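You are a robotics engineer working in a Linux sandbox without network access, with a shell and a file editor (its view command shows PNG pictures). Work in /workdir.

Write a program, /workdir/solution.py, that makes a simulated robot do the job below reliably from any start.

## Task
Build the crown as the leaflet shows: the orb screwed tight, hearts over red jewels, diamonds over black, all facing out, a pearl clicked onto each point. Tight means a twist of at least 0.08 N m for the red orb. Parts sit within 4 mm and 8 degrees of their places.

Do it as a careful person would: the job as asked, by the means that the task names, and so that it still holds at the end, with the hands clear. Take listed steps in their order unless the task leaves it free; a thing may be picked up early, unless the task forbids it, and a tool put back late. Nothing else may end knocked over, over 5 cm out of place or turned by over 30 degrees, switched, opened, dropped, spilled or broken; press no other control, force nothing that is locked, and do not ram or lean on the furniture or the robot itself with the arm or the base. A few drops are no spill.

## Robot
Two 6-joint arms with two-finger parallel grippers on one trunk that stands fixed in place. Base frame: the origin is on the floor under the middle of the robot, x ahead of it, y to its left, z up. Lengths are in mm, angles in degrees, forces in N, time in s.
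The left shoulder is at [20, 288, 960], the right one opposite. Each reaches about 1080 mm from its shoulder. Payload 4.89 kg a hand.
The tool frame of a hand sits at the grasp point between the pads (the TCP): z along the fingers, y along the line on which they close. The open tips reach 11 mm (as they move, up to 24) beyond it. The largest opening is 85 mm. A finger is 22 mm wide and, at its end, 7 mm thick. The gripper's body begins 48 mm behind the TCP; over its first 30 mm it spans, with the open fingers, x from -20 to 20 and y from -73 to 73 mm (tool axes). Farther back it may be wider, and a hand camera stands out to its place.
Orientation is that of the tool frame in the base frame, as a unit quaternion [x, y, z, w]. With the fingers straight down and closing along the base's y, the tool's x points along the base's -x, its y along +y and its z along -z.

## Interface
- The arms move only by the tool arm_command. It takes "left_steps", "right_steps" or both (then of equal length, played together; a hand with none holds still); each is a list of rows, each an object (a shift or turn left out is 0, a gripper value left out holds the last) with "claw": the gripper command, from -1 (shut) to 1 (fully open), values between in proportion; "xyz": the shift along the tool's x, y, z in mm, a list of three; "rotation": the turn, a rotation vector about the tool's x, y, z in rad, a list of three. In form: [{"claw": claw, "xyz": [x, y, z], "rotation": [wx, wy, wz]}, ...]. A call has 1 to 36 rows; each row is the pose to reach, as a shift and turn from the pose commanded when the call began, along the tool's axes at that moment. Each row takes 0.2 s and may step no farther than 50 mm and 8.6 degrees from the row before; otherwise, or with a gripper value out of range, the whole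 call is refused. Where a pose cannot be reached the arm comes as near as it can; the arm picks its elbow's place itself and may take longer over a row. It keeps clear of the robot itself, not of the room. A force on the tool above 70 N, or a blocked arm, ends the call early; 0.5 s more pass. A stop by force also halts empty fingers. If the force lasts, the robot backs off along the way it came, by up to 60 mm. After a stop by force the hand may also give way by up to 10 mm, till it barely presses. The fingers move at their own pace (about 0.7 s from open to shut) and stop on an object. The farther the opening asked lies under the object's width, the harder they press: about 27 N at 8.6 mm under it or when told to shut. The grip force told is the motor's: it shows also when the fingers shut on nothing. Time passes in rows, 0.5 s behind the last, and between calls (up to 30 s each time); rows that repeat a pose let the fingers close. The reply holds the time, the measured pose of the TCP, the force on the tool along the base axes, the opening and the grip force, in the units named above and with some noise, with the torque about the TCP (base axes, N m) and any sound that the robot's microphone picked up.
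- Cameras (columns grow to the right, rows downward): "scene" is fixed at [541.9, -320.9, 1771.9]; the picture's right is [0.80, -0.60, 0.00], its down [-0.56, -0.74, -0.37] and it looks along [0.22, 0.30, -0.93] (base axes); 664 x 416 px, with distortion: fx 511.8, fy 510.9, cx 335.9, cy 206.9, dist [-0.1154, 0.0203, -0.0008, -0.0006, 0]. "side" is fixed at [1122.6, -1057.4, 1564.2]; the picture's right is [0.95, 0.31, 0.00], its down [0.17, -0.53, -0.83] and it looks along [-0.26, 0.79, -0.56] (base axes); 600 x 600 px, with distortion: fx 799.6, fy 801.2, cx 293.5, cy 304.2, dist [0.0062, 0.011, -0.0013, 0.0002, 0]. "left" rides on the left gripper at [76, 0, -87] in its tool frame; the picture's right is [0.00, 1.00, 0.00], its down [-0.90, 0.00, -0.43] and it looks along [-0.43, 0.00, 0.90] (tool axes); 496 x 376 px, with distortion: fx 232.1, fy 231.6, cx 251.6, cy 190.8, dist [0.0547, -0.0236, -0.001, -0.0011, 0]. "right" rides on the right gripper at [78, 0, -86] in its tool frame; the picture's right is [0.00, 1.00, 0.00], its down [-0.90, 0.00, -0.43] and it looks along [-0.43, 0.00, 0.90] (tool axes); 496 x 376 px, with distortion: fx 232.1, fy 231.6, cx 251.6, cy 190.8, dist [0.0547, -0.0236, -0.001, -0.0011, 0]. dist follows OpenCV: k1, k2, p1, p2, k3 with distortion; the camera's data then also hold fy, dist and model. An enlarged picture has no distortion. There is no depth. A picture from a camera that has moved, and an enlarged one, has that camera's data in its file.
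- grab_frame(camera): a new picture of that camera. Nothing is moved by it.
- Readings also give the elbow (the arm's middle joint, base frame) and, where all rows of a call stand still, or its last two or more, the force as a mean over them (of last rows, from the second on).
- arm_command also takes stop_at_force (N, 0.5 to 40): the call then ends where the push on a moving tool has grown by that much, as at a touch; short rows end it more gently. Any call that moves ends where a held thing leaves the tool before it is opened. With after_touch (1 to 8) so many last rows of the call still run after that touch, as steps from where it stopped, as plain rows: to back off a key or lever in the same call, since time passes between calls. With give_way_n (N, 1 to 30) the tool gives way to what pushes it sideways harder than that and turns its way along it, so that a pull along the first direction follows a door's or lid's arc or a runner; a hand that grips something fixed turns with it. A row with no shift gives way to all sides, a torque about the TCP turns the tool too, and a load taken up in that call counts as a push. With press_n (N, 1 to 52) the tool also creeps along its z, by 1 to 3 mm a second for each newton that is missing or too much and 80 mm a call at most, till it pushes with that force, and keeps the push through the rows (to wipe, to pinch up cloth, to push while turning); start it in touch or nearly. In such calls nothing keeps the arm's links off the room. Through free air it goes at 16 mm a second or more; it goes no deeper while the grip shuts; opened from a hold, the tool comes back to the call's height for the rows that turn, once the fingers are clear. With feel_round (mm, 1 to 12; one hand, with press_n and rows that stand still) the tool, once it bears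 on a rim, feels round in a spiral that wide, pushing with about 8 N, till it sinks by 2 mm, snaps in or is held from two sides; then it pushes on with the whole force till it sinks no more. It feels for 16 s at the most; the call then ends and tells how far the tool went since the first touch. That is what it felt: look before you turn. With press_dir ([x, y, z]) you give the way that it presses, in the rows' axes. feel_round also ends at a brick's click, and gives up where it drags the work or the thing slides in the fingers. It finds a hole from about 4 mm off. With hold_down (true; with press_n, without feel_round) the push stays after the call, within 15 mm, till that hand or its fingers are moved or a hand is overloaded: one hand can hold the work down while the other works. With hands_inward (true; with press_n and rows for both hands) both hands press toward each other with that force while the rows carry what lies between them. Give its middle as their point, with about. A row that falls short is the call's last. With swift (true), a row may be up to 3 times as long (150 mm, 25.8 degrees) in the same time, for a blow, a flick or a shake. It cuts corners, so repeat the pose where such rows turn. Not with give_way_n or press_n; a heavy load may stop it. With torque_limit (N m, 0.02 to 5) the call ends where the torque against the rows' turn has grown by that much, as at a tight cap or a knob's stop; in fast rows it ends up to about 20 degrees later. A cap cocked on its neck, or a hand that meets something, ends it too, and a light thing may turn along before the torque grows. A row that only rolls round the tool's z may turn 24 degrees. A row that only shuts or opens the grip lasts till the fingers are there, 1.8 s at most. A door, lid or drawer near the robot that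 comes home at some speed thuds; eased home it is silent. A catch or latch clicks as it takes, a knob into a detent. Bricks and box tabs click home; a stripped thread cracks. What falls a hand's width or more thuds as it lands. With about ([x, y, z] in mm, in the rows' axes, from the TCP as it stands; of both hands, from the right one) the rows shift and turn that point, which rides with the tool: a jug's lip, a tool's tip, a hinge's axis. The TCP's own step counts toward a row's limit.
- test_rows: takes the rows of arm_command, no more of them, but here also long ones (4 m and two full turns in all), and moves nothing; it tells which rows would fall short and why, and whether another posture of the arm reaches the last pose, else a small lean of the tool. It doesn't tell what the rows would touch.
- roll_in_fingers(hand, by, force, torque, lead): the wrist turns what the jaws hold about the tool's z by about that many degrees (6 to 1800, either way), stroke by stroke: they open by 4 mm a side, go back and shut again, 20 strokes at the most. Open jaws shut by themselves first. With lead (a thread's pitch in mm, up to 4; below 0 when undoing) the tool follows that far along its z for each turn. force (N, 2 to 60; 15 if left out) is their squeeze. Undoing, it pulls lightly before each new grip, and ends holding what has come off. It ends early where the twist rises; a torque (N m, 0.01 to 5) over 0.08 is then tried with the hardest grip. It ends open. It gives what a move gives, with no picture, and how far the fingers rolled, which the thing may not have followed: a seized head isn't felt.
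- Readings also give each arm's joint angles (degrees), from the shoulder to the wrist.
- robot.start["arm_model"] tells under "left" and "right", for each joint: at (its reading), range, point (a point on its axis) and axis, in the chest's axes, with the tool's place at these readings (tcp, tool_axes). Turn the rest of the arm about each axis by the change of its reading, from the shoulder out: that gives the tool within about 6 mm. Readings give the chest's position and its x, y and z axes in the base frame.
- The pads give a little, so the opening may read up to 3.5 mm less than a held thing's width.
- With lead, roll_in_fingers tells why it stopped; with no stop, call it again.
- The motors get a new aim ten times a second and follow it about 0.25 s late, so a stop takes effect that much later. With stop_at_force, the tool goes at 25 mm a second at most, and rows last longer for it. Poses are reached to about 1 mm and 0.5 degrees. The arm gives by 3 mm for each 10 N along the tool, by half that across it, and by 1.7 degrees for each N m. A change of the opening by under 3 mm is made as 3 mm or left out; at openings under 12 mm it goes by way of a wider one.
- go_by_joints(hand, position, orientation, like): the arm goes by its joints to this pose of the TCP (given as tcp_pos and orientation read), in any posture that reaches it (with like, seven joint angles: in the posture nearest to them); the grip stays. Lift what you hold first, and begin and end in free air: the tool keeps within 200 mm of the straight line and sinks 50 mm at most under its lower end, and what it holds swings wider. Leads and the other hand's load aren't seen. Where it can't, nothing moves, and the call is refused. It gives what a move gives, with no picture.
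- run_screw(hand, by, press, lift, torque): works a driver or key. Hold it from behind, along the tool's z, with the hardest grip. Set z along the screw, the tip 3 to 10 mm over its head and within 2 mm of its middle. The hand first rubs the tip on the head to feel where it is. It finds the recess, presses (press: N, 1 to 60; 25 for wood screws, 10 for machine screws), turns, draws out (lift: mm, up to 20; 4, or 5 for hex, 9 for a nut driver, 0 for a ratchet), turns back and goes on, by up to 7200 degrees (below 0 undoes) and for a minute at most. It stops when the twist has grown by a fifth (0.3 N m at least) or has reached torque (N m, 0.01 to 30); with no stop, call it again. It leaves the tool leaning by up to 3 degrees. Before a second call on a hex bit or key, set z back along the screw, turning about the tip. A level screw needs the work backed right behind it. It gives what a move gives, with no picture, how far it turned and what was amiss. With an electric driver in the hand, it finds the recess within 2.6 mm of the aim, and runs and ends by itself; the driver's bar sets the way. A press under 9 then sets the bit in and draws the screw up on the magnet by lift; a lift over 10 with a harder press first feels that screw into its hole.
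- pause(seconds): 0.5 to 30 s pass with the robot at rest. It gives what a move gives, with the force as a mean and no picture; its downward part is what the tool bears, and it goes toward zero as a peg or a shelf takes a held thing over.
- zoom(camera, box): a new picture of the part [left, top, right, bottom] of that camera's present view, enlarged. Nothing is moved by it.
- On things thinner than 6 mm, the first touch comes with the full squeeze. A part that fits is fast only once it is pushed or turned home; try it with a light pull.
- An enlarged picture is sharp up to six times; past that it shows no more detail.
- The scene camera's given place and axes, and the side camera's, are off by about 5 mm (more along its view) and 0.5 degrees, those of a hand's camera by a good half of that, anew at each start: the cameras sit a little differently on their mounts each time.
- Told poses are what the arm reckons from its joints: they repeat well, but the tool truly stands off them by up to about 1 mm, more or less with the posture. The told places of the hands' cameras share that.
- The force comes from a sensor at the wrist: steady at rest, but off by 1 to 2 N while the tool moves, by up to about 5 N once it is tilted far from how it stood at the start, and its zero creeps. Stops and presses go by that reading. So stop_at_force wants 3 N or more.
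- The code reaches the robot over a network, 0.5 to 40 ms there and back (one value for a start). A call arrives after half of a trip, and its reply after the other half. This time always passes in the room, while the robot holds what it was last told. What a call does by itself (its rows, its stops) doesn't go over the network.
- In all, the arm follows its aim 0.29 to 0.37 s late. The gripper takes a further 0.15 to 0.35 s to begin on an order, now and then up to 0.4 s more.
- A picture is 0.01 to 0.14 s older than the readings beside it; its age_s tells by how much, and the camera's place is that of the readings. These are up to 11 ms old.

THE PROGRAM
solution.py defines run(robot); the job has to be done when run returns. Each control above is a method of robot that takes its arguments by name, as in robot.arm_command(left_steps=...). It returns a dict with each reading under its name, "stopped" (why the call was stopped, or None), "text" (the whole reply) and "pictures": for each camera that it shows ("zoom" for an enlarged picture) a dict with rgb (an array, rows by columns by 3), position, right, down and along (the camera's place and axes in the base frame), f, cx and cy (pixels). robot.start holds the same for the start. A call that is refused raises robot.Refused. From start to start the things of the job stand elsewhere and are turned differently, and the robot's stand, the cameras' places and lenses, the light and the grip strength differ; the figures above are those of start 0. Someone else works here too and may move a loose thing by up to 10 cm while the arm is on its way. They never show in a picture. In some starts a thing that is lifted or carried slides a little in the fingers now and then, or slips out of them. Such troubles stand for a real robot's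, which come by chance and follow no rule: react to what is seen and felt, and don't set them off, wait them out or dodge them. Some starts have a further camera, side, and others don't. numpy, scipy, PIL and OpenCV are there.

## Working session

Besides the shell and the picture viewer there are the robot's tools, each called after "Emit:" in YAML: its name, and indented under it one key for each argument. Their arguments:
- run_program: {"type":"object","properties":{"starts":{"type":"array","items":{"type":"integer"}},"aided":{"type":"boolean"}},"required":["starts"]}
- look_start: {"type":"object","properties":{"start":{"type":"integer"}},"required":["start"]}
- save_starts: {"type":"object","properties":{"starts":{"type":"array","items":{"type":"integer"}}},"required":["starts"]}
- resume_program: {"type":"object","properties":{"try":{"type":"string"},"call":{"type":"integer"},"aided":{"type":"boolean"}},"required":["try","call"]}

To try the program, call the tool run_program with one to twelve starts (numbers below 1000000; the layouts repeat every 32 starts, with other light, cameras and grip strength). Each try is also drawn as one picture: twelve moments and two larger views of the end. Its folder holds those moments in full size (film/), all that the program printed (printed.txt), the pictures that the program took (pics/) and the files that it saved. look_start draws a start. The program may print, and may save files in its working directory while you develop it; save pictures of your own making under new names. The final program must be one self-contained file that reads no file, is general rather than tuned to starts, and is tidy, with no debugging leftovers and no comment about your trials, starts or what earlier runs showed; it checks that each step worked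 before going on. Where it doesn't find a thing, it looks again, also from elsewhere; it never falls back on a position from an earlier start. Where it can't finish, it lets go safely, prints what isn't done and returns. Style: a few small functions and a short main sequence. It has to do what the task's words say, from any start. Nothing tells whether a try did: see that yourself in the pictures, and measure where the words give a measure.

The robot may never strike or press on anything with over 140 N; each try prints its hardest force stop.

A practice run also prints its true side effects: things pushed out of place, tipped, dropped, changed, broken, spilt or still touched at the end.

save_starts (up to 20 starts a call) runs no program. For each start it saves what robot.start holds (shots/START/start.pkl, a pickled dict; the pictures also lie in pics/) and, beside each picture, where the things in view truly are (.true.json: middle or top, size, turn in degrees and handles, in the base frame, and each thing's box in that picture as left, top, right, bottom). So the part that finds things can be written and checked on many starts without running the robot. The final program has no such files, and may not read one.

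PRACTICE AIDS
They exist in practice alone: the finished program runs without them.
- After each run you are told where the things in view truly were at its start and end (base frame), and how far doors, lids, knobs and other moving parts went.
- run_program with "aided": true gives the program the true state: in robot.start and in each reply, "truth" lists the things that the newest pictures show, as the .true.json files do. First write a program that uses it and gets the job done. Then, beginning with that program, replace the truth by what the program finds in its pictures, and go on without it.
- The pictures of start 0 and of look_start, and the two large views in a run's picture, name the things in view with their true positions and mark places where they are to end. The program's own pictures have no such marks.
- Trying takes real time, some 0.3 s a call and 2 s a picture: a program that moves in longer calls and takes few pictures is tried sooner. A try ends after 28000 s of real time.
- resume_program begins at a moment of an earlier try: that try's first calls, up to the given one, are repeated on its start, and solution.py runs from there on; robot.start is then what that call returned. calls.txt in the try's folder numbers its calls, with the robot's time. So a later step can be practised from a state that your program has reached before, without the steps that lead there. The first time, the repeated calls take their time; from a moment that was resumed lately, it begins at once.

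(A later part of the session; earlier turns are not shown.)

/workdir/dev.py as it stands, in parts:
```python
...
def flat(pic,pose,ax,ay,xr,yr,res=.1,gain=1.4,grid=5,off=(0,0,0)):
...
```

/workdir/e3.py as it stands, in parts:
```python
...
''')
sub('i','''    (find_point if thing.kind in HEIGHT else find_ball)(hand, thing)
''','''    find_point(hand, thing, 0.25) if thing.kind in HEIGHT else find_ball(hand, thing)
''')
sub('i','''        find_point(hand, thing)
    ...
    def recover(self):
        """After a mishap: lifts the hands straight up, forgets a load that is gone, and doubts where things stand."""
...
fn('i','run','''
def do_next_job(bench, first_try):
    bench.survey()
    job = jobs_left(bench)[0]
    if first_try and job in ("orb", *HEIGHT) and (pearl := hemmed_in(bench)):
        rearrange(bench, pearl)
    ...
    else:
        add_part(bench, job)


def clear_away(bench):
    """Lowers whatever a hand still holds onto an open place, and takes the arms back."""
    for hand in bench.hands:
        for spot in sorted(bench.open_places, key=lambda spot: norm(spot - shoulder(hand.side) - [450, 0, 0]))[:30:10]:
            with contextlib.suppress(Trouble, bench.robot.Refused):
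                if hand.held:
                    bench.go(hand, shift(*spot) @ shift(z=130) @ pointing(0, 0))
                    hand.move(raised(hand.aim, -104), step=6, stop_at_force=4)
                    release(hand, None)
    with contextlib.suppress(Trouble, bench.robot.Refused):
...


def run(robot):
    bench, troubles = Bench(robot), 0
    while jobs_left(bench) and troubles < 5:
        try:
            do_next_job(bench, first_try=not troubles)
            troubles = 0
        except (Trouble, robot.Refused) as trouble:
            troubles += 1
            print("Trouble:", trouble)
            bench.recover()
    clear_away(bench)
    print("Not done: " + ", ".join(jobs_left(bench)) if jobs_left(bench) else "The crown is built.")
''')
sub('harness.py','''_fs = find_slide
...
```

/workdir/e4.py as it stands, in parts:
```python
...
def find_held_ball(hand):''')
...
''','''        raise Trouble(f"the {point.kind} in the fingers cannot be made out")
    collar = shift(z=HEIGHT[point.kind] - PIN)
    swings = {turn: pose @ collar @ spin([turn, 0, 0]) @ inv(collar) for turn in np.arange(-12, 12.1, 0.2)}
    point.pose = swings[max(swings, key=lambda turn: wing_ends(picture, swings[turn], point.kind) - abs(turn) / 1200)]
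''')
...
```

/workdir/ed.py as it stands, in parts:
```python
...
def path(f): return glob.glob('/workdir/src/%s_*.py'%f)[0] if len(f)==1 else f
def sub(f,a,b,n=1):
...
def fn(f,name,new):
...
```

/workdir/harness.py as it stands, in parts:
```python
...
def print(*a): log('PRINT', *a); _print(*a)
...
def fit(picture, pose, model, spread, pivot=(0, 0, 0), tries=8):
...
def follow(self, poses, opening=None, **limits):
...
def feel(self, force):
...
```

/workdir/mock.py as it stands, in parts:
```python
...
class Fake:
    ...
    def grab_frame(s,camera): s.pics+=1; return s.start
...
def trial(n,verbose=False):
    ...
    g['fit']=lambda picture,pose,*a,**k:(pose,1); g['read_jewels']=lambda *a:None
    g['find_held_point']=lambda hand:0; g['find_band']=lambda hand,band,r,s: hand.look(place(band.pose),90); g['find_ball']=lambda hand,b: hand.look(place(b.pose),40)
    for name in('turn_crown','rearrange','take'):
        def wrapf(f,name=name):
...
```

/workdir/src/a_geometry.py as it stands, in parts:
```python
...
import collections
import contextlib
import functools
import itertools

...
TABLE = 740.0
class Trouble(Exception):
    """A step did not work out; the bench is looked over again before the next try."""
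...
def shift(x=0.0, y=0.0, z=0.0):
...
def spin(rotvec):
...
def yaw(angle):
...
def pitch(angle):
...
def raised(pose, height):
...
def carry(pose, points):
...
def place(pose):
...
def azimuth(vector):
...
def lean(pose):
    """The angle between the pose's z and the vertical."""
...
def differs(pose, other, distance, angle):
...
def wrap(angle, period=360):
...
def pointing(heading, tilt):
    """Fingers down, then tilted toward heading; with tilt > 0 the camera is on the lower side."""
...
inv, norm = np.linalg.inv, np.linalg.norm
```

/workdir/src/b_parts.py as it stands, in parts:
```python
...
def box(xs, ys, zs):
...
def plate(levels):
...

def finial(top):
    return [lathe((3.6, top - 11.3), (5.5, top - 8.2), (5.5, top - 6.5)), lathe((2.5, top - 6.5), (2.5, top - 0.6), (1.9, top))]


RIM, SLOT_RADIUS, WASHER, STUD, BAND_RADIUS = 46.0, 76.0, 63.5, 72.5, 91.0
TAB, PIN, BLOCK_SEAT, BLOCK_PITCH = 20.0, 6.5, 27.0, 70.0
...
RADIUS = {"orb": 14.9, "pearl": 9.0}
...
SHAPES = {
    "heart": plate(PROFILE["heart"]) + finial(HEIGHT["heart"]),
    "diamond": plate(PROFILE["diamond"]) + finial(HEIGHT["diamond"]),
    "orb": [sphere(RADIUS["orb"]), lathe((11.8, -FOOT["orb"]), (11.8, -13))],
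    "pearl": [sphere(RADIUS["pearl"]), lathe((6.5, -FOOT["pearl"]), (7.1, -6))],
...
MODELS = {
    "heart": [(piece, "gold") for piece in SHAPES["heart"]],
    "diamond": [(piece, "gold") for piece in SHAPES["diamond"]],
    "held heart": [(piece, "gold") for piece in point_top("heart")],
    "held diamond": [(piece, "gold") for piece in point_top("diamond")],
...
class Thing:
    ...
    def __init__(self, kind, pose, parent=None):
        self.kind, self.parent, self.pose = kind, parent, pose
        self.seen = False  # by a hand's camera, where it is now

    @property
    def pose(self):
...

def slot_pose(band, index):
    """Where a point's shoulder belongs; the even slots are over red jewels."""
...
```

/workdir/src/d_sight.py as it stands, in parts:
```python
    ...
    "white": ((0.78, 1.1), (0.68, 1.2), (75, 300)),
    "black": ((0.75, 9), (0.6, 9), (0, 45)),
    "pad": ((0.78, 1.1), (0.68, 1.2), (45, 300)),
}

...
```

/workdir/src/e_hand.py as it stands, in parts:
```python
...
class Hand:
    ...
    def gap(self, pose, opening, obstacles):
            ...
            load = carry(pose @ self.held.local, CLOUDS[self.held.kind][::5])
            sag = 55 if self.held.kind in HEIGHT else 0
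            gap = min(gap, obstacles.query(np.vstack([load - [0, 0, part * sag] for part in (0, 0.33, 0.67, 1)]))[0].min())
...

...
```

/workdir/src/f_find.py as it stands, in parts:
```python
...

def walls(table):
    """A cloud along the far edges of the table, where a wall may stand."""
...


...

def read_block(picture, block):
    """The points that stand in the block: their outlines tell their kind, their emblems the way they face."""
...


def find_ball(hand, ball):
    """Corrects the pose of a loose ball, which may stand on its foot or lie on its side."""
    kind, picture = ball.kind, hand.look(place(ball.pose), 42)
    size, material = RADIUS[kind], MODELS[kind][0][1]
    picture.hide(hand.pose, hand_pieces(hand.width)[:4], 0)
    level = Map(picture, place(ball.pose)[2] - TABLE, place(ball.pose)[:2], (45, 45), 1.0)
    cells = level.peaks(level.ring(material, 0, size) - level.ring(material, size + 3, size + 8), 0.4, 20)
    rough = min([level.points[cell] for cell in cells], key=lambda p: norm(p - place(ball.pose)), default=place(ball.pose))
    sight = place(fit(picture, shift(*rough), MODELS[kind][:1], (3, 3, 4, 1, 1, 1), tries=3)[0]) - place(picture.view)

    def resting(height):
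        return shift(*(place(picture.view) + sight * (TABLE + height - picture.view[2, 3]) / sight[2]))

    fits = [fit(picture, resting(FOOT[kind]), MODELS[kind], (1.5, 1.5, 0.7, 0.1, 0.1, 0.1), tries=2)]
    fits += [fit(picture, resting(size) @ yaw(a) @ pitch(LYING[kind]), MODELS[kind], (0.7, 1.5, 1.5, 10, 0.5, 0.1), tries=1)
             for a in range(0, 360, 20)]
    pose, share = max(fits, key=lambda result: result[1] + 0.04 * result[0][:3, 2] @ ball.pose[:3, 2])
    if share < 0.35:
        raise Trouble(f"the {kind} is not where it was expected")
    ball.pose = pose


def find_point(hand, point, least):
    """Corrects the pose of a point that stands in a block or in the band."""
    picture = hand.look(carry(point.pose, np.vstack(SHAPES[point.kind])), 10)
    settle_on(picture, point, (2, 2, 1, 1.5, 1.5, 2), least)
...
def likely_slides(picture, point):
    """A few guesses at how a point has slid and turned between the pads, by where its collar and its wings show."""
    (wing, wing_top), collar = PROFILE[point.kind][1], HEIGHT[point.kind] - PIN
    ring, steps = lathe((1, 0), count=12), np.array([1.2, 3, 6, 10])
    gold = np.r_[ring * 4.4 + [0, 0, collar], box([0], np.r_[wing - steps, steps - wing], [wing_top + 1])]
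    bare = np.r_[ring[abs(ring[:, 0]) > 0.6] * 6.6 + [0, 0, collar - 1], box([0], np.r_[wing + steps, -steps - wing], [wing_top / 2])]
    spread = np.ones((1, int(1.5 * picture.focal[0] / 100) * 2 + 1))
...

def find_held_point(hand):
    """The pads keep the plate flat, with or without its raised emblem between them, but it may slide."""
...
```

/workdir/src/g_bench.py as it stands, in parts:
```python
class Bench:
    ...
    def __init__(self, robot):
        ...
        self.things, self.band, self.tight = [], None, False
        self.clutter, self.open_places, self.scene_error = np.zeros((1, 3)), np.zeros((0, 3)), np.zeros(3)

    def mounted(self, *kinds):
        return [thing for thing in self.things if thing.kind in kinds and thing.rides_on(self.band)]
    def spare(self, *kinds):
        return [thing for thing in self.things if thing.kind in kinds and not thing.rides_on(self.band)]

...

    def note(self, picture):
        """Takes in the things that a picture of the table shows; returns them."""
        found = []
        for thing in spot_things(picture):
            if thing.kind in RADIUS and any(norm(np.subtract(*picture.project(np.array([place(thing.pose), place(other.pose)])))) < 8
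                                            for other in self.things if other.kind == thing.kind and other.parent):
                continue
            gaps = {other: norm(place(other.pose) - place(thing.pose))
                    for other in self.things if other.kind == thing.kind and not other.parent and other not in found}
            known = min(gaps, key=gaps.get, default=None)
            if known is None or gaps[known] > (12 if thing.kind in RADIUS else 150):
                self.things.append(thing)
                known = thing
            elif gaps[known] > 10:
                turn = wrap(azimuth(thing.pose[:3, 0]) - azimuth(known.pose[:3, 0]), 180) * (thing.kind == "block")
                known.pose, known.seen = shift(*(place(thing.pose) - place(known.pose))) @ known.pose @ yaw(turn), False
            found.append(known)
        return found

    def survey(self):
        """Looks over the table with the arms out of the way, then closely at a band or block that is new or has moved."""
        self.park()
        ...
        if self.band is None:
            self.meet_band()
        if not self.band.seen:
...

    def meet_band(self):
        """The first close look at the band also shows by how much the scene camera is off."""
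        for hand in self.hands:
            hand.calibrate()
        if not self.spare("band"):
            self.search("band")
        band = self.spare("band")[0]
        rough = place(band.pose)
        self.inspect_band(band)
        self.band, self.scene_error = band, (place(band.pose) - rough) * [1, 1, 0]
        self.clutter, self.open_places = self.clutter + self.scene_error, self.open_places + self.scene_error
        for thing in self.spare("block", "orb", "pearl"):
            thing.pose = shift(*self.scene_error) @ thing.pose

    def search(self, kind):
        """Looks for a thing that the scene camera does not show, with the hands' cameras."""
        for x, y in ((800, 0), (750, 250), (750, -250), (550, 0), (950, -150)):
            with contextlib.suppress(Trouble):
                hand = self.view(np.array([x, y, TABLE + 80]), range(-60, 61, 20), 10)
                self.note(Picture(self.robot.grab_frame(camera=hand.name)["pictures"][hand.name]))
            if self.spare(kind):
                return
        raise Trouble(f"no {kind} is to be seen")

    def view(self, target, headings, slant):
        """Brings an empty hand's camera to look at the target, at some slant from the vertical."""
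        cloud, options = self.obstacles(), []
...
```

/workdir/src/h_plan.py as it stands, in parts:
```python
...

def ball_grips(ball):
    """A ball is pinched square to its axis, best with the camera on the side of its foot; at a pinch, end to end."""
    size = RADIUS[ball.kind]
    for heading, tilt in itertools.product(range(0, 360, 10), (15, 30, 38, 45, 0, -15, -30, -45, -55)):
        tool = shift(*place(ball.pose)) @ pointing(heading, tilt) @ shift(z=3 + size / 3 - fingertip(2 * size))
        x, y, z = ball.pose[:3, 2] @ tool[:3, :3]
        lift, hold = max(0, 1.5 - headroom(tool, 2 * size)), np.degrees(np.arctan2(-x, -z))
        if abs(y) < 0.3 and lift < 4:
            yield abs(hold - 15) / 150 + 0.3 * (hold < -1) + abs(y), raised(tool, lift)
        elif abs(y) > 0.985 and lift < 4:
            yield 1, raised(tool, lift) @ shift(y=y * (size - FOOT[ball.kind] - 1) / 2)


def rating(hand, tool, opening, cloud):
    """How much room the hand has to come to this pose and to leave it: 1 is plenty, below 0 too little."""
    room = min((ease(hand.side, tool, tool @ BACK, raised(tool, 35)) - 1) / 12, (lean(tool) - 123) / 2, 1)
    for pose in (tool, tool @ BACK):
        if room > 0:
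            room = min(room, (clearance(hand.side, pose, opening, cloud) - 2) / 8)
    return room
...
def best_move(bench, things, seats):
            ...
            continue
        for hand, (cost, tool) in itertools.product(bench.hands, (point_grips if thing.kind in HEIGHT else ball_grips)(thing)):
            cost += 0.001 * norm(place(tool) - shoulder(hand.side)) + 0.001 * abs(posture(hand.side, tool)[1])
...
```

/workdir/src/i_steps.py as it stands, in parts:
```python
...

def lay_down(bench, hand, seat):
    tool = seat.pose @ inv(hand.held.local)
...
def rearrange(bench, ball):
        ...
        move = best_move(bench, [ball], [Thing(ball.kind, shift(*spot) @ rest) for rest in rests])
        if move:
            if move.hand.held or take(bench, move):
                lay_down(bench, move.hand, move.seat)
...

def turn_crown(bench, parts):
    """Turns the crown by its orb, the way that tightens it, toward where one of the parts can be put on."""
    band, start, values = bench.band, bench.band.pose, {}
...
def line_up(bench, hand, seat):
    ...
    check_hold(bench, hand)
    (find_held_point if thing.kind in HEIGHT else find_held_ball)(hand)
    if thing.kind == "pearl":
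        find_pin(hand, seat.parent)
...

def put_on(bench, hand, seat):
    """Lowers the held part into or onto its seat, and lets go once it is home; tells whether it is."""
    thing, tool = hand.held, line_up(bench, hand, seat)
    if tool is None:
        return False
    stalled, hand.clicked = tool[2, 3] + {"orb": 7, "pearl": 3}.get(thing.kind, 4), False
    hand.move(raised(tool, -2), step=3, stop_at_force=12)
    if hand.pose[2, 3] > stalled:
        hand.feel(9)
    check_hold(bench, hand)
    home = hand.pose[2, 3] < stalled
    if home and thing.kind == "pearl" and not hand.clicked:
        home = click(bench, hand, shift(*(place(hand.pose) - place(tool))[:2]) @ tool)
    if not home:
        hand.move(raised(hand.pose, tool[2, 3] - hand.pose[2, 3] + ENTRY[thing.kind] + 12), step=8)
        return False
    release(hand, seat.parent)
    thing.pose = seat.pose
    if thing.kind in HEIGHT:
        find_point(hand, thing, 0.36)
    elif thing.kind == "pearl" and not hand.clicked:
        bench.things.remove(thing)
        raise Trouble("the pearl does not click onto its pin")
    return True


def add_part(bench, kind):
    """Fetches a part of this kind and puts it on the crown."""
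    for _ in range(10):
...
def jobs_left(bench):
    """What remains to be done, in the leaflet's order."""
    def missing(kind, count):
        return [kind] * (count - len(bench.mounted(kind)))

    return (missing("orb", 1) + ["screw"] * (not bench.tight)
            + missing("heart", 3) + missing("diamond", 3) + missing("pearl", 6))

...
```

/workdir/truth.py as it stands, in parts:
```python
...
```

```bash
cd /workdir; cat > e5.py <<'E'
from ed import *
# ---- parts
sub('b','''def finial(top):''','''def tab():
    return [box([-2, 2], [-8, 8], [-TAB, 0])]


def finial(top):''')
sub('b','''    "heart": plate(PROFILE["heart"]) + finial(HEIGHT["heart"]),
    "diamond": plate(PROFILE["diamond"]) + finial(HEIGHT["diamond"]),
''','''    "heart": tab() + plate(PROFILE["heart"]) + finial(HEIGHT["heart"]),
    "diamond": tab() + plate(PROFILE["diamond"]) + finial(HEIGHT["diamond"]),
''')
sub('b','''    "heart": [(piece, "gold") for piece in SHAPES["heart"]],
    "diamond": [(piece, "gold") for piece in SHAPES["diamond"]],
''','''    "heart": [(piece, "gold") for piece in SHAPES["heart"][1:]],
    "diamond": [(piece, "gold") for piece in SHAPES["diamond"][1:]],
    "whole heart": [(piece, "gold") for piece in SHAPES["heart"]],
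    "whole diamond": [(piece, "gold") for piece in SHAPES["diamond"]],
''')
sub('b','''        self.seen = False  # by a hand's camera, where it is now
''','''        self.seen = False  # by a hand's camera, where it is now
        self.spot = place(pose)  # where the last look over the table showed it
''')
sub('b','''RIM, SLOT_RADIUS, WASHER, STUD, BAND_RADIUS = 46.0, 76.0, 63.5, 72.5, 91.0''','''KIT = {"orb": 1, "heart": 3, "diamond": 3, "pearl": 6}
RIM, SLOT_RADIUS, WASHER, STUD = 46.0, 76.0, 63.5, 72.5''')
sub('b','''def slot_pose(band, index):''','''def flat(heading):
    """A point lying on its back, with its tip toward the heading."""
    return yaw(heading) @ pitch(90) @ yaw(180)


def collar(kind):
    return np.array([0, 0, HEIGHT[kind] - PIN - 1])


def slot_pose(band, index):''')
sub('e','sag = 55 if','sag = 35 if')
# ---- finding
sub('f','''def walls(table):''','''def spot_stray(picture, earlier, kind, things):
    """A few guesses at the pose of a part that has come to lie somewhere since the earlier picture."""
    def outline_zone(x, y):
        widths, heights = zip((8, -TAB), (8, -0.1), *PROFILE[kind], (4, HEIGHT[kind]))
        return abs(y) < np.interp(x, heights, widths, -1, -1)

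    changes = copy.deepcopy(picture)
    hide_alike(changes, kind, things)
    changes.rgb *= ((norm(picture.rgb - earlier.rgb, axis=-1) > 20) & (changes.hidden == 0))[..., None]
    level = Map(changes, 6)
    if kind in RADIUS:
        scores = {0: level.ring("pale" if kind == "pearl" else "red", 0, RADIUS[kind])}
    else:
        scores = {angle: level.mean("gold", outline_zone, 90, angle) for angle in range(0, 360, 10)}
    guesses = []
    for angle in sorted(scores, key=lambda angle: -scores[angle].max()):
        pose = shift(*level.points.reshape(-1, 3)[scores[angle].argmax()]) @ (flat(angle) if kind in HEIGHT else yaw(0))
        if scores[angle].max() > 0.15 and all(differs(pose, guess, 100, 25) for guess in guesses):
            guesses.append(pose)
    return guesses[:3]


def hide_alike(picture, kind, things):
    """Hides the known things that could be taken for a part of this kind."""
    for thing in things:
        if thing.kind == kind or thing.kind in HEIGHT and kind in HEIGHT:
            picture.hide(thing.pose, SHAPES[thing.kind])
        elif thing.kind == "band" and kind in HEIGHT:
            picture.hide(thing.pose, band_top(), 2)


def walls(table):''')
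sub('a','import contextlib\n','import contextlib\nimport copy\n')
sub('d','''    "black": ((0.75, 9), (0.6, 9), (0, 45)),
    "pad": ((0.78, 1.1), (0.68, 1.2), (45, 300)),
''','''    "pale": ((0.72, 1.1), (0.62, 1.2), (45, 300)),
    "pad": ((0.78, 1.1), (0.68, 1.2), (45, 300)),
''')
fn('f','read_block','''
def shows_back(picture, pose):
    """Whether the side of a point that its x leaves is plain gold, without an emblem."""
    return picture.shows(carry(pose, box([3], [-3, 0, 3], [11, 14, 17])), "gold").mean() > 0.5


def read_block(picture, block):
    """The points that stand in the block: their outlines tell their kind, their emblems the way they face."""
    points = []
    for x in (-BLOCK_PITCH, 0, BLOCK_PITCH):
        seat = block.pose @ shift(x, 0, BLOCK_SEAT)
        seat = seat @ yaw(0 if carry(inv(seat), place(picture.view))[0] > 0 else 180)
        fits = {kind: fit(picture, seat, MODELS[kind], (1.5, 1.5, 0.5, 1, 1, 1), tries=2) for kind in HEIGHT}
        kind = max(fits, key=lambda kind: fits[kind][1])
        pose, share = fits[kind]
        if share > 0.3:
            points.append(Thing(kind, seat @ yaw(180 * shows_back(picture, pose)), block))
    return points
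''')
fn('f','find_ball','''
def find_ball(hand, ball):
    """Corrects the pose of a loose ball; one that neither stands nor lies on the table is taken to be upside down."""
    kind, picture = ball.kind, hand.look(place(ball.pose), 42)
    size, material = RADIUS[kind], MODELS[kind][0][1]
    picture.hide(hand.pose, hand_pieces(hand.width)[:4], 0)
    level = Map(picture, place(ball.pose)[2] - TABLE, place(ball.pose)[:2], (45, 45), 1.0)
    cells = level.peaks(level.ring(material, 0, size) - level.ring(material, size + 3, size + 8), 0.4, 20)
    rough = min([level.points[cell] for cell in cells], key=lambda p: norm(p - place(ball.pose)), default=place(ball.pose))
    middle, roundness = fit(picture, shift(*rough), MODELS[kind][:1], (4, 4, 8, 1, 1, 1), tries=6)
    sight = place(middle) - place(picture.view)

    def resting(height):
        return shift(*(place(picture.view) + sight * (TABLE + height - picture.view[2, 3]) / sight[2]))

    fits = [fit(picture, resting(FOOT[kind]), MODELS[kind], (1.5, 1.5, 0.7, 0.1, 0.1, 0.1), tries=2)]
    fits += [fit(picture, resting(size) @ yaw(a) @ pitch(LYING[kind]), MODELS[kind], (0.7, 1.5, 1.5, 10, 0.5, 0.1), tries=1)
             for a in range(0, 360, 20)]
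    pose, share = max(fits, key=lambda result: result[1] + 0.04 * result[0][:3, 2] @ ball.pose[:3, 2])
    if roundness > 0.45 and (share < 0.35 or middle[2, 3] > TABLE + FOOT[kind] + 3 and share < 0.6):
        pose = shift(*place(middle)) @ pitch(180)
    elif share < 0.35:
        raise Trouble(f"the {kind} is not where it was expected")
    ball.pose = pose
''')
fn('f','find_point','''
def find_point(hand, point, least=0.25):
    """Corrects the pose of a point that stands in a slot or lies about; returns the picture."""
    picture = hand.look(carry(point.pose, np.vstack(SHAPES[point.kind])), 10)
    if point.parent:
        settle_on(picture, point, (2, 2, 1, 1.5, 1.5, 2), least)
    else:
        picture.hide(hand.pose, hand_pieces(hand.width)[:4])
        settle_on(picture, point, (2, 2, 2, 2, 3, 3), least, (0, 0, 25), model=MODELS["whole " + point.kind])
    point.seen = True
    return picture


def find_fallen(hand, point, guesses, things):
    """Settles the pose of a fallen point, which may lie flat or lean on something."""
    picture = hand.look(carry(point.pose, [0, 0, 25]), 85)
    hide_alike(picture, point.kind, things)
    point.pose, share = max((fit(picture, raised(guess, height), MODELS["whole " + point.kind], (6, 5, 5, 5, 10, 10), (0, 0, 25))
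                             for guess in guesses for height in (0, 25)), key=lambda result: result[1])
    if share < 0.4:
        raise Trouble(f"the fallen {point.kind} cannot be made out")
''')
sub('f','''def find_held_point(hand):''','''def find_hanging_point(hand):
    """A point that is pinched by its collar shows its face to the camera, and may swing and spin."""
    point = hand.held
    picture = hand.look(carry(point.pose, np.vstack(SHAPES[point.kind])), 20)
    picture.hide(hand.pose, hand_pieces(hand.width)[:4])
    settle_on(picture, point, (1.5, 1, 1.5, 2, 8, 5), 0.35, collar(point.kind), 20, MODELS["whole " + point.kind])


def find_held_point(hand):''')
sub('f','''    collar = shift(z=HEIGHT[point.kind] - PIN)
    swings = {turn: pose @ collar @ spin([turn, 0, 0]) @ inv(collar) for turn in np.arange(-12, 12.1, 0.2)}
''','''    pivot = shift(*collar(point.kind))
    swings = {turn: pose @ pivot @ spin([turn, 0, 0]) @ inv(pivot) for turn in np.arange(-12, 12.1, 0.2)}
''')
sub('f','''(wing, wing_top), collar = PROFILE''','''(wing, wing_top), top = PROFILE''')
sub('f','[0, 0, collar], box','[0, 0, top], box'); sub('f','[0, 0, collar - 1], box','[0, 0, top - 1], box')
open(path('f'),'a').write('''

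def find_held(hand):
    if hand.held.kind in RADIUS:
        find_held_ball(hand)
    elif abs(hand.held.local[1, 0]) > 0.8:
        find_held_point(hand)
    else:
        find_hanging_point(hand)
''')
# ---- bench
sub('g','''        self.clutter, self.open_places, self.scene_error = np.zeros((1, 3)), np.zeros((0, 3)), np.zeros(3)
''','''        self.clutter, self.open_places, self.scene_error = np.zeros((1, 3)), np.zeros((0, 3)), np.zeros(3)
        self.earlier, self.counts = None, collections.Counter()  # of the last look at the table that missed nothing
''')
fn('g','mounted','''
    def is_mounted(self, thing):
        faces_out = thing.local[:2, 0] @ thing.local[:2, 3] > 0
        return thing.rides_on(self.band) and (faces_out or thing.kind not in HEIGHT)

    def mounted(self, *kinds):
        return [thing for thing in self.things if thing.kind in kinds and self.is_mounted(thing)]
''')
sub('g','if thing.kind in kinds and not thing.rides_on(self.band)]','if thing.kind in kinds and not self.is_mounted(thing)]')
fn('g','note','''
    def note(self, picture):
        """Takes in the things that a picture of the table shows; returns them."""
        found = []
        for thing in spot_things(picture):
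            if thing.kind in RADIUS and any(norm(np.subtract(*picture.project(np.array([thing.spot, place(other.pose)])))) < 8
                                            for other in self.things if other.kind == thing.kind and other.parent):
                continue
            gaps = {other: norm(other.spot - thing.spot)
                    for other in self.things if other.kind == thing.kind and not other.parent and other not in found}
            known = min(gaps, key=gaps.get, default=None)
            if known is None or gaps[known] > (8 if thing.kind in RADIUS else 150):
                self.things.append(thing)
                known = thing
            elif gaps[known] > 8:
                turn = wrap(azimuth(thing.pose[:3, 0]) - azimuth(known.pose[:3, 0]), 180) * (thing.kind == "block")
                known.pose, known.seen = shift(*(thing.spot - known.spot)) @ known.pose @ yaw(turn), False
            known.spot = thing.spot
            found.append(known)
        return found
''')
fn('g','survey','''
    def overview(self):
        """Takes in the scene camera's picture of the table, with the arms out of the way; returns it."""
        self.park()
        picture = Picture(self.robot.grab_frame(camera="scene")["pictures"]["scene"])
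        picture.view = shift(*self.scene_error) @ picture.view
        found = self.note(picture)
        self.things = [thing for thing in self.things if thing in found or thing.parent or thing.kind not in KIT]
        self.clutter, self.open_places = spot_clutter(picture, self.things)
        return picture

    def survey(self):
        """Looks over the table, then closely at whatever is new, has moved or is missing."""
        if self.band is None:
            self.meet_band()
        picture = self.overview()
        if not self.band.seen:
            self.inspect_band()
        for thing in self.spare("block") + self.mounted(*HEIGHT):
            if not thing.seen:
                (self.inspect_block if thing.kind == "block" else self.inspect_point)(thing)
        counts = collections.Counter(thing.kind for thing in self.things) & collections.Counter(KIT)
        for kind in self.counts - counts:
            self.find_stray(kind, picture)
        if not self.counts - counts:
            self.earlier, self.counts = picture, counts
''')
fn('g','meet_band','''
    def meet_band(self):
        """The first close look at the band also shows by how much the scene camera is off."""
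        self.overview()
        for hand in self.hands:
            hand.calibrate()
        if not self.spare("band"):
            self.search("band")
        band = self.spare("band")[0]
        self.inspect_band(band)
        shown, share = fit(self.overview(), band.pose, MODELS["band"], (10, 10, 0.1, 0.1, 0.1, 0.1), tries=30)
        self.scene_error = (place(band.pose) - place(shown)) * [1, 1, 0] * (share > 0.2)
        self.band, self.things, band.spot = band, [band], band.spot + self.scene_error

    def find_stray(self, kind, picture):
        """Looks closely, from up to three sides, at the place where a missing part seems to have fallen."""
        guesses = spot_stray(picture, self.earlier, kind, self.things)
        for headings in (range(-40, 41, 20), range(50, 111, 20), range(-110, -49, 20)) if guesses else ():
            with contextlib.suppress(Trouble):
                stray = Thing(kind, guesses[0])
                hand = self.view(carry(stray.pose, [0, 0, 20]), headings, 15)
                find_ball(hand, stray) if kind in RADIUS else find_fallen(hand, stray, guesses, self.things)
                self.things.append(stray)
                self.clutter, self.open_places = spot_clutter(picture, self.things)
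                return
''')
# ---- plan
sub('h','''def ball_grips(ball):''','''def collar_grips(point):
    """A fallen point is pinched by its collar, near a corner of the pads, with the camera on the side of its tab."""
    middle = carry(point.pose, collar(point.kind))
    for tilt in (45, 35, 55, 25, 10, 0, -20, -40):
        sin, cos = abs(np.sin(np.radians(tilt))), np.cos(np.radians(tilt))
        margin = np.clip((middle[2] - TABLE - 0.5) / (sin + cos), 5 / (sin + cos), 6)
        offset = shift((11 - margin) * (1 if tilt > 0 else -1), 0, margin - fingertip(11))
        yield abs(tilt - 40) / 200, shift(*middle) @ pointing(azimuth(point.pose[:3, 2]), -tilt) @ offset


def ball_grips(ball):''')
fn('h','ball_grips','''
def ball_grips(ball):
    """A ball is pinched square to its axis, best with the camera on the side of its foot; at a pinch, end to end."""
    size, asides = RADIUS[ball.kind], (0,) if lean(ball.pose) < 20 or ball.kind == "orb" else (0, 7, -7)
    for heading, tilt, aside in itertools.product(range(0, 360, 10), (15, 30, 38, 45, 0, -15, -30, -45, -55), asides):
        tool = shift(*place(ball.pose)) @ pointing(heading, tilt) @ shift(aside, 0, 3 + size / 3 - fingertip(2 * size))
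        x, y, z = ball.pose[:3, 2] @ tool[:3, :3]
        lift, hold = max(0, 1.5 - headroom(tool, 2 * size)), np.degrees(np.arctan2(-x, -z))
        if abs(y) < 0.3 and lift < (1.5 if aside else 4):
            yield abs(hold - 15) / 150 + 0.3 * (hold < -1) + abs(y) + abs(aside) / 10, raised(tool, lift)
        elif abs(y) > 0.985 and lift < 4 and not aside:
            yield 1, raised(tool, lift) @ shift(y=y * (size - FOOT[ball.kind] - 1) / 2)


def grips(thing):
    if thing.kind in RADIUS:
        return ball_grips(thing)
    return point_grips(thing) if lean(thing.pose) < 20 else collar_grips(thing)
''')
sub('h','(point_grips if thing.kind in HEIGHT else ball_grips)(thing)','grips(thing)')
fn('h','hemmed_in','''
def awkward_ball(bench):
    """A ball that rests on something, or a pearl that no hand could reach once all points stand on the band; or None."""
    crown = [seat.cloud() for kind in HEIGHT for seat in free_seats(bench, kind)]
    for ball in bench.spare(*RADIUS):
        if lean(ball.pose) > 170:
            return ball
        if crown and ball.kind == "pearl":
            cloud = np.vstack([bench.obstacles(ball, *bench.spare(*HEIGHT))] + crown)
            if not any(rating(hand, tool, OPENING["pearl"], cloud) > 0.2 for _, tool in ball_grips(ball) for hand in bench.hands):
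                return ball
    return None
''')
# ---- steps
sub('i','''    find_point(hand, thing, 0.25) if thing.kind in HEIGHT else find_ball(hand, thing)
''','''    (find_point if thing.kind in HEIGHT else find_ball)(hand, thing)
''')
fn('i','lay_down','''
def open_spots(bench, near):
    """Some open places on the table, those first that suit both arms and lie near the given place."""
    return sorted(bench.open_places, key=lambda spot: max(norm(spot - shoulder(side)) for side in (1, -1))
                  + 0.3 * norm(spot - near))[:40:5]


def lay_down(bench, hand, tool):
    """Lowers the held thing toward this pose of the tool till it touches, and lets go."""
    bench.go(hand, raised(tool, 25))
    check_hold(bench, hand)
    hand.move(raised(tool, -1.5), step=4, stop_at_force=4)
    release(hand, None)


def put_aside(bench, hand):
    """Lays the held thing on an open place, whichever way up it is."""
    for spot in open_spots(bench, place(hand.pose)):
        tool = shift(*spot) @ shift(z=24 + 90 * (hand.held.kind in HEIGHT)) @ pointing(0, 0)
        if rating(hand, tool, OPENING[hand.held.kind], bench.obstacles()) > 0:
            lowest = carry(tool @ hand.held.local, CLOUDS[hand.held.kind])[:, 2].min() - TABLE
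            return lay_down(bench, hand, raised(tool, -min(lowest, headroom(tool, hand.width))))
    raise Trouble(f"there is no room to put the {hand.held.kind} down")
''')
fn('i','rearrange','''
def rests(kind):
    """The ways to leave a part on the table that make it easier to pick up, the best first."""
    if kind in HEIGHT:
        return [[shift(z=3) @ flat(heading) @ shift(z=-30) for heading in headings] for headings in ((180, 160, 200), (90, 270))]
    return [[shift(z=FOOT[kind]) @ yaw(turn) for turn in range(0, 360, 20)],
            [shift(z=RADIUS[kind]) @ yaw(turn) @ pitch(LYING[kind]) @ yaw(roll) for turn in (150, 180, 210) for roll in (0, -15, 15)]]


def rearrange(bench, thing):
    """Moves a loose part to an open place, turned as well as the hand can manage; tells whether there was a way."""
    plans = itertools.product(rests(thing.kind), open_spots(bench, place(thing.pose))) if lean(thing.pose) < 170 else ()
    for poses, spot in plans:
        if move := best_move(bench, [thing], [Thing(thing.kind, shift(*spot) @ pose) for pose in poses]):
            if move.hand.held or take(bench, move):
                lay_down(bench, move.hand, move.seat.pose @ move.grip)
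            return True
    move = best_move(bench, [thing], [thing])
    if move and (move.hand.held or take(bench, move)):
        put_aside(bench, move.hand)
    return move is not None
''')
sub('i','''def turn_crown(bench, parts):
    """Turns the crown by its orb, the way that tightens it, toward where one of the parts can be put on."""''','''def turn_crown(bench, parts, least):
    """Turns the crown by its orb, the way that tightens it, till a move of one of the parts has at least this value."""''')
sub('i','''        if move:
            values[turn]''','''        if move and move.value > least:
            values[turn]''')
sub('i','''    (find_held_point if thing.kind in HEIGHT else find_held_ball)(hand)
''','''    find_held(hand)
''')
fn('i','click','''
def click(hand, tool):
    """Pushes a pearl down on its pin till it clicks, unless it is driven sideways or slides up the pads."""
    idle = hand.force
    for depth in range(7, 29, 3):
        if hand.clicked or norm((hand.force - idle) * [3, 3, 1]) > 30 or hand.pose[2, 3] < tool[2, 3] - 11:
            break
        hand.follow([raised(tool, -depth)] * 2)
    hand.move(raised(hand.pose, 1), step=6)
    return hand.clicked
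''')
fn('i','put_on','''
def put_on(bench, hand, seat):
    """Lowers the held part into or onto its seat, and lets go once it is home; tells whether it is."""
    thing, tool = hand.held, line_up(bench, hand, seat)
    if tool is None:
        return False
    stalled, hand.clicked = tool[2, 3] + {"orb": 7, "pearl": 3}.get(thing.kind, 4), False
    hand.move(raised(tool, -2), step=3, stop_at_force=12)
    if hand.pose[2, 3] > stalled:
        hand.feel(9)
    check_hold(bench, hand)
    home = hand.pose[2, 3] < stalled
    if thing.kind == "pearl":
        home = hand.clicked or home and click(hand, shift(*(place(hand.pose) - place(tool))[:2]) @ tool)
    if not home:
        hand.move(raised(hand.pose, tool[2, 3] - hand.pose[2, 3] + ENTRY[thing.kind] + 18), step=8)
        if thing.kind == "pearl":
            put_aside(bench, hand)
        return False
    by_collar = abs(thing.local[1, 0]) < 0.8
    release(hand, seat.parent)
    thing.pose = seat.pose
    if thing.kind in HEIGHT:
        picture = find_point(hand, thing, 0.36)
        if by_collar and shows_back(picture, thing.pose):
            thing.pose = thing.pose @ yaw(180)
    return True
''')
fn('i','add_part','''
def add_part(bench, kind, choosy):
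    """Fetches a part of this kind and puts it on the crown, or else does what has to come before that."""
    if not bench.spare(kind):
        bench.search(kind)
    for _ in range(8):
        held = [hand.held for hand in bench.hands if hand.held]
        astray = [part for part in bench.spare(kind) if kind in HEIGHT and part.parent in (None, bench.band)]
        parts = held or astray or bench.spare(kind)
        ready = held or [part for part in parts if kind in HEIGHT or lean(part.pose) < 20]
        move = best_move(bench, ready, free_seats(bench, kind))
        if move is None or choosy and move.value < -0.35:
            if ready and bench.tight and turn_crown(bench, ready, move.value + 0.3 if move else -9):
                return
        if move is None:
            if any(rearrange(bench, part) for part in parts if kind in RADIUS or part.parent is None):
                return
            break
        if not held:
            take(bench, move)
        elif put_on(bench, move.hand, move.seat):
            return
    raise Trouble(f"no {kind} can be brought to the crown")
''')
fn('i','do_next_job','''
def do_next_step(bench, tries):
    bench.survey()
    job = jobs_left(bench)[0]
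    for hand in bench.hands:
        if hand.held and (hand.held.kind != job or tries % 4 == 3):
            return put_aside(bench, hand)
    if tries < 4 and not any(hand.held for hand in bench.hands) and (ball := awkward_ball(bench)) and rearrange(bench, ball):
        return
    screw_orb(bench) if job == "screw" else add_part(bench, job, choosy=tries < 2)
''')
fn('i','clear_away','''
def clear_away(bench):
    """Puts down whatever a hand still holds, and takes the arms back."""
    for hand in bench.hands:
        with contextlib.suppress(Trouble, bench.robot.Refused):
            if hand.held:
                put_aside(bench, hand)
            hand.park(bench.obstacles())
''')
fn('i','run','''
def run(robot):
    bench, tries, fewest = Bench(robot), 0, np.inf
    while (jobs := jobs_left(bench)) and tries < 12:
        tries, fewest = (0, len(jobs)) if len(jobs) < fewest else (tries + 1, fewest)
        try:
            do_next_step(bench, tries)
        except (Trouble, robot.Refused) as trouble:
            print("Trouble:", trouble)
            bench.recover()
    clear_away(bench)
    print("Not done: " + ", ".join(jobs) if jobs else "The crown is built.")
''')
sub('i','''    def missing(kind, count):
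        return [kind] * (count - len(bench.mounted(kind)))

    return (missing("orb", 1) + ["screw"] * (not bench.tight)
            + missing("heart", 3) + missing("diamond", 3) + missing("pearl", 6))''','''    missing = {kind: [kind] * (count - len(bench.mounted(kind))) for kind, count in KIT.items()}
    return missing["orb"] + ["screw"] * (not bench.tight) + missing["heart"] + missing["diamond"] + missing["pearl"]''')
E
python3 e5.py; grep -n "BAND_RADIUS\|\"black\"" src/*; export OMP_NUM_THREADS=1; timeout 500 python3 mock.py 30 0 6 2>&1 | tail
```

```text
30 R or0 R or54 or15 hr30 T hl30 hl30 dr15 dl15 T dr15 pl15 pl15 pr15 pl15 pr15 pl30 The crown is built. | sim 755 pics 66 cpu 35
0 R or30 ol14 hl30 hr30 T hl30 dl15 dr15 T dr15 pl15 pl15 pr15 pr15 pr15 pr45 The crown is built. | sim 697 pics 64 cpu 29
6 R or0 R or54 or15 hl30 hl30 T hr30 dr15 dl15 T dr15 pl15 pr15 pr15 pl15 pr15 pl30 The crown is built. | sim 720 pics 66 cpu 32
```

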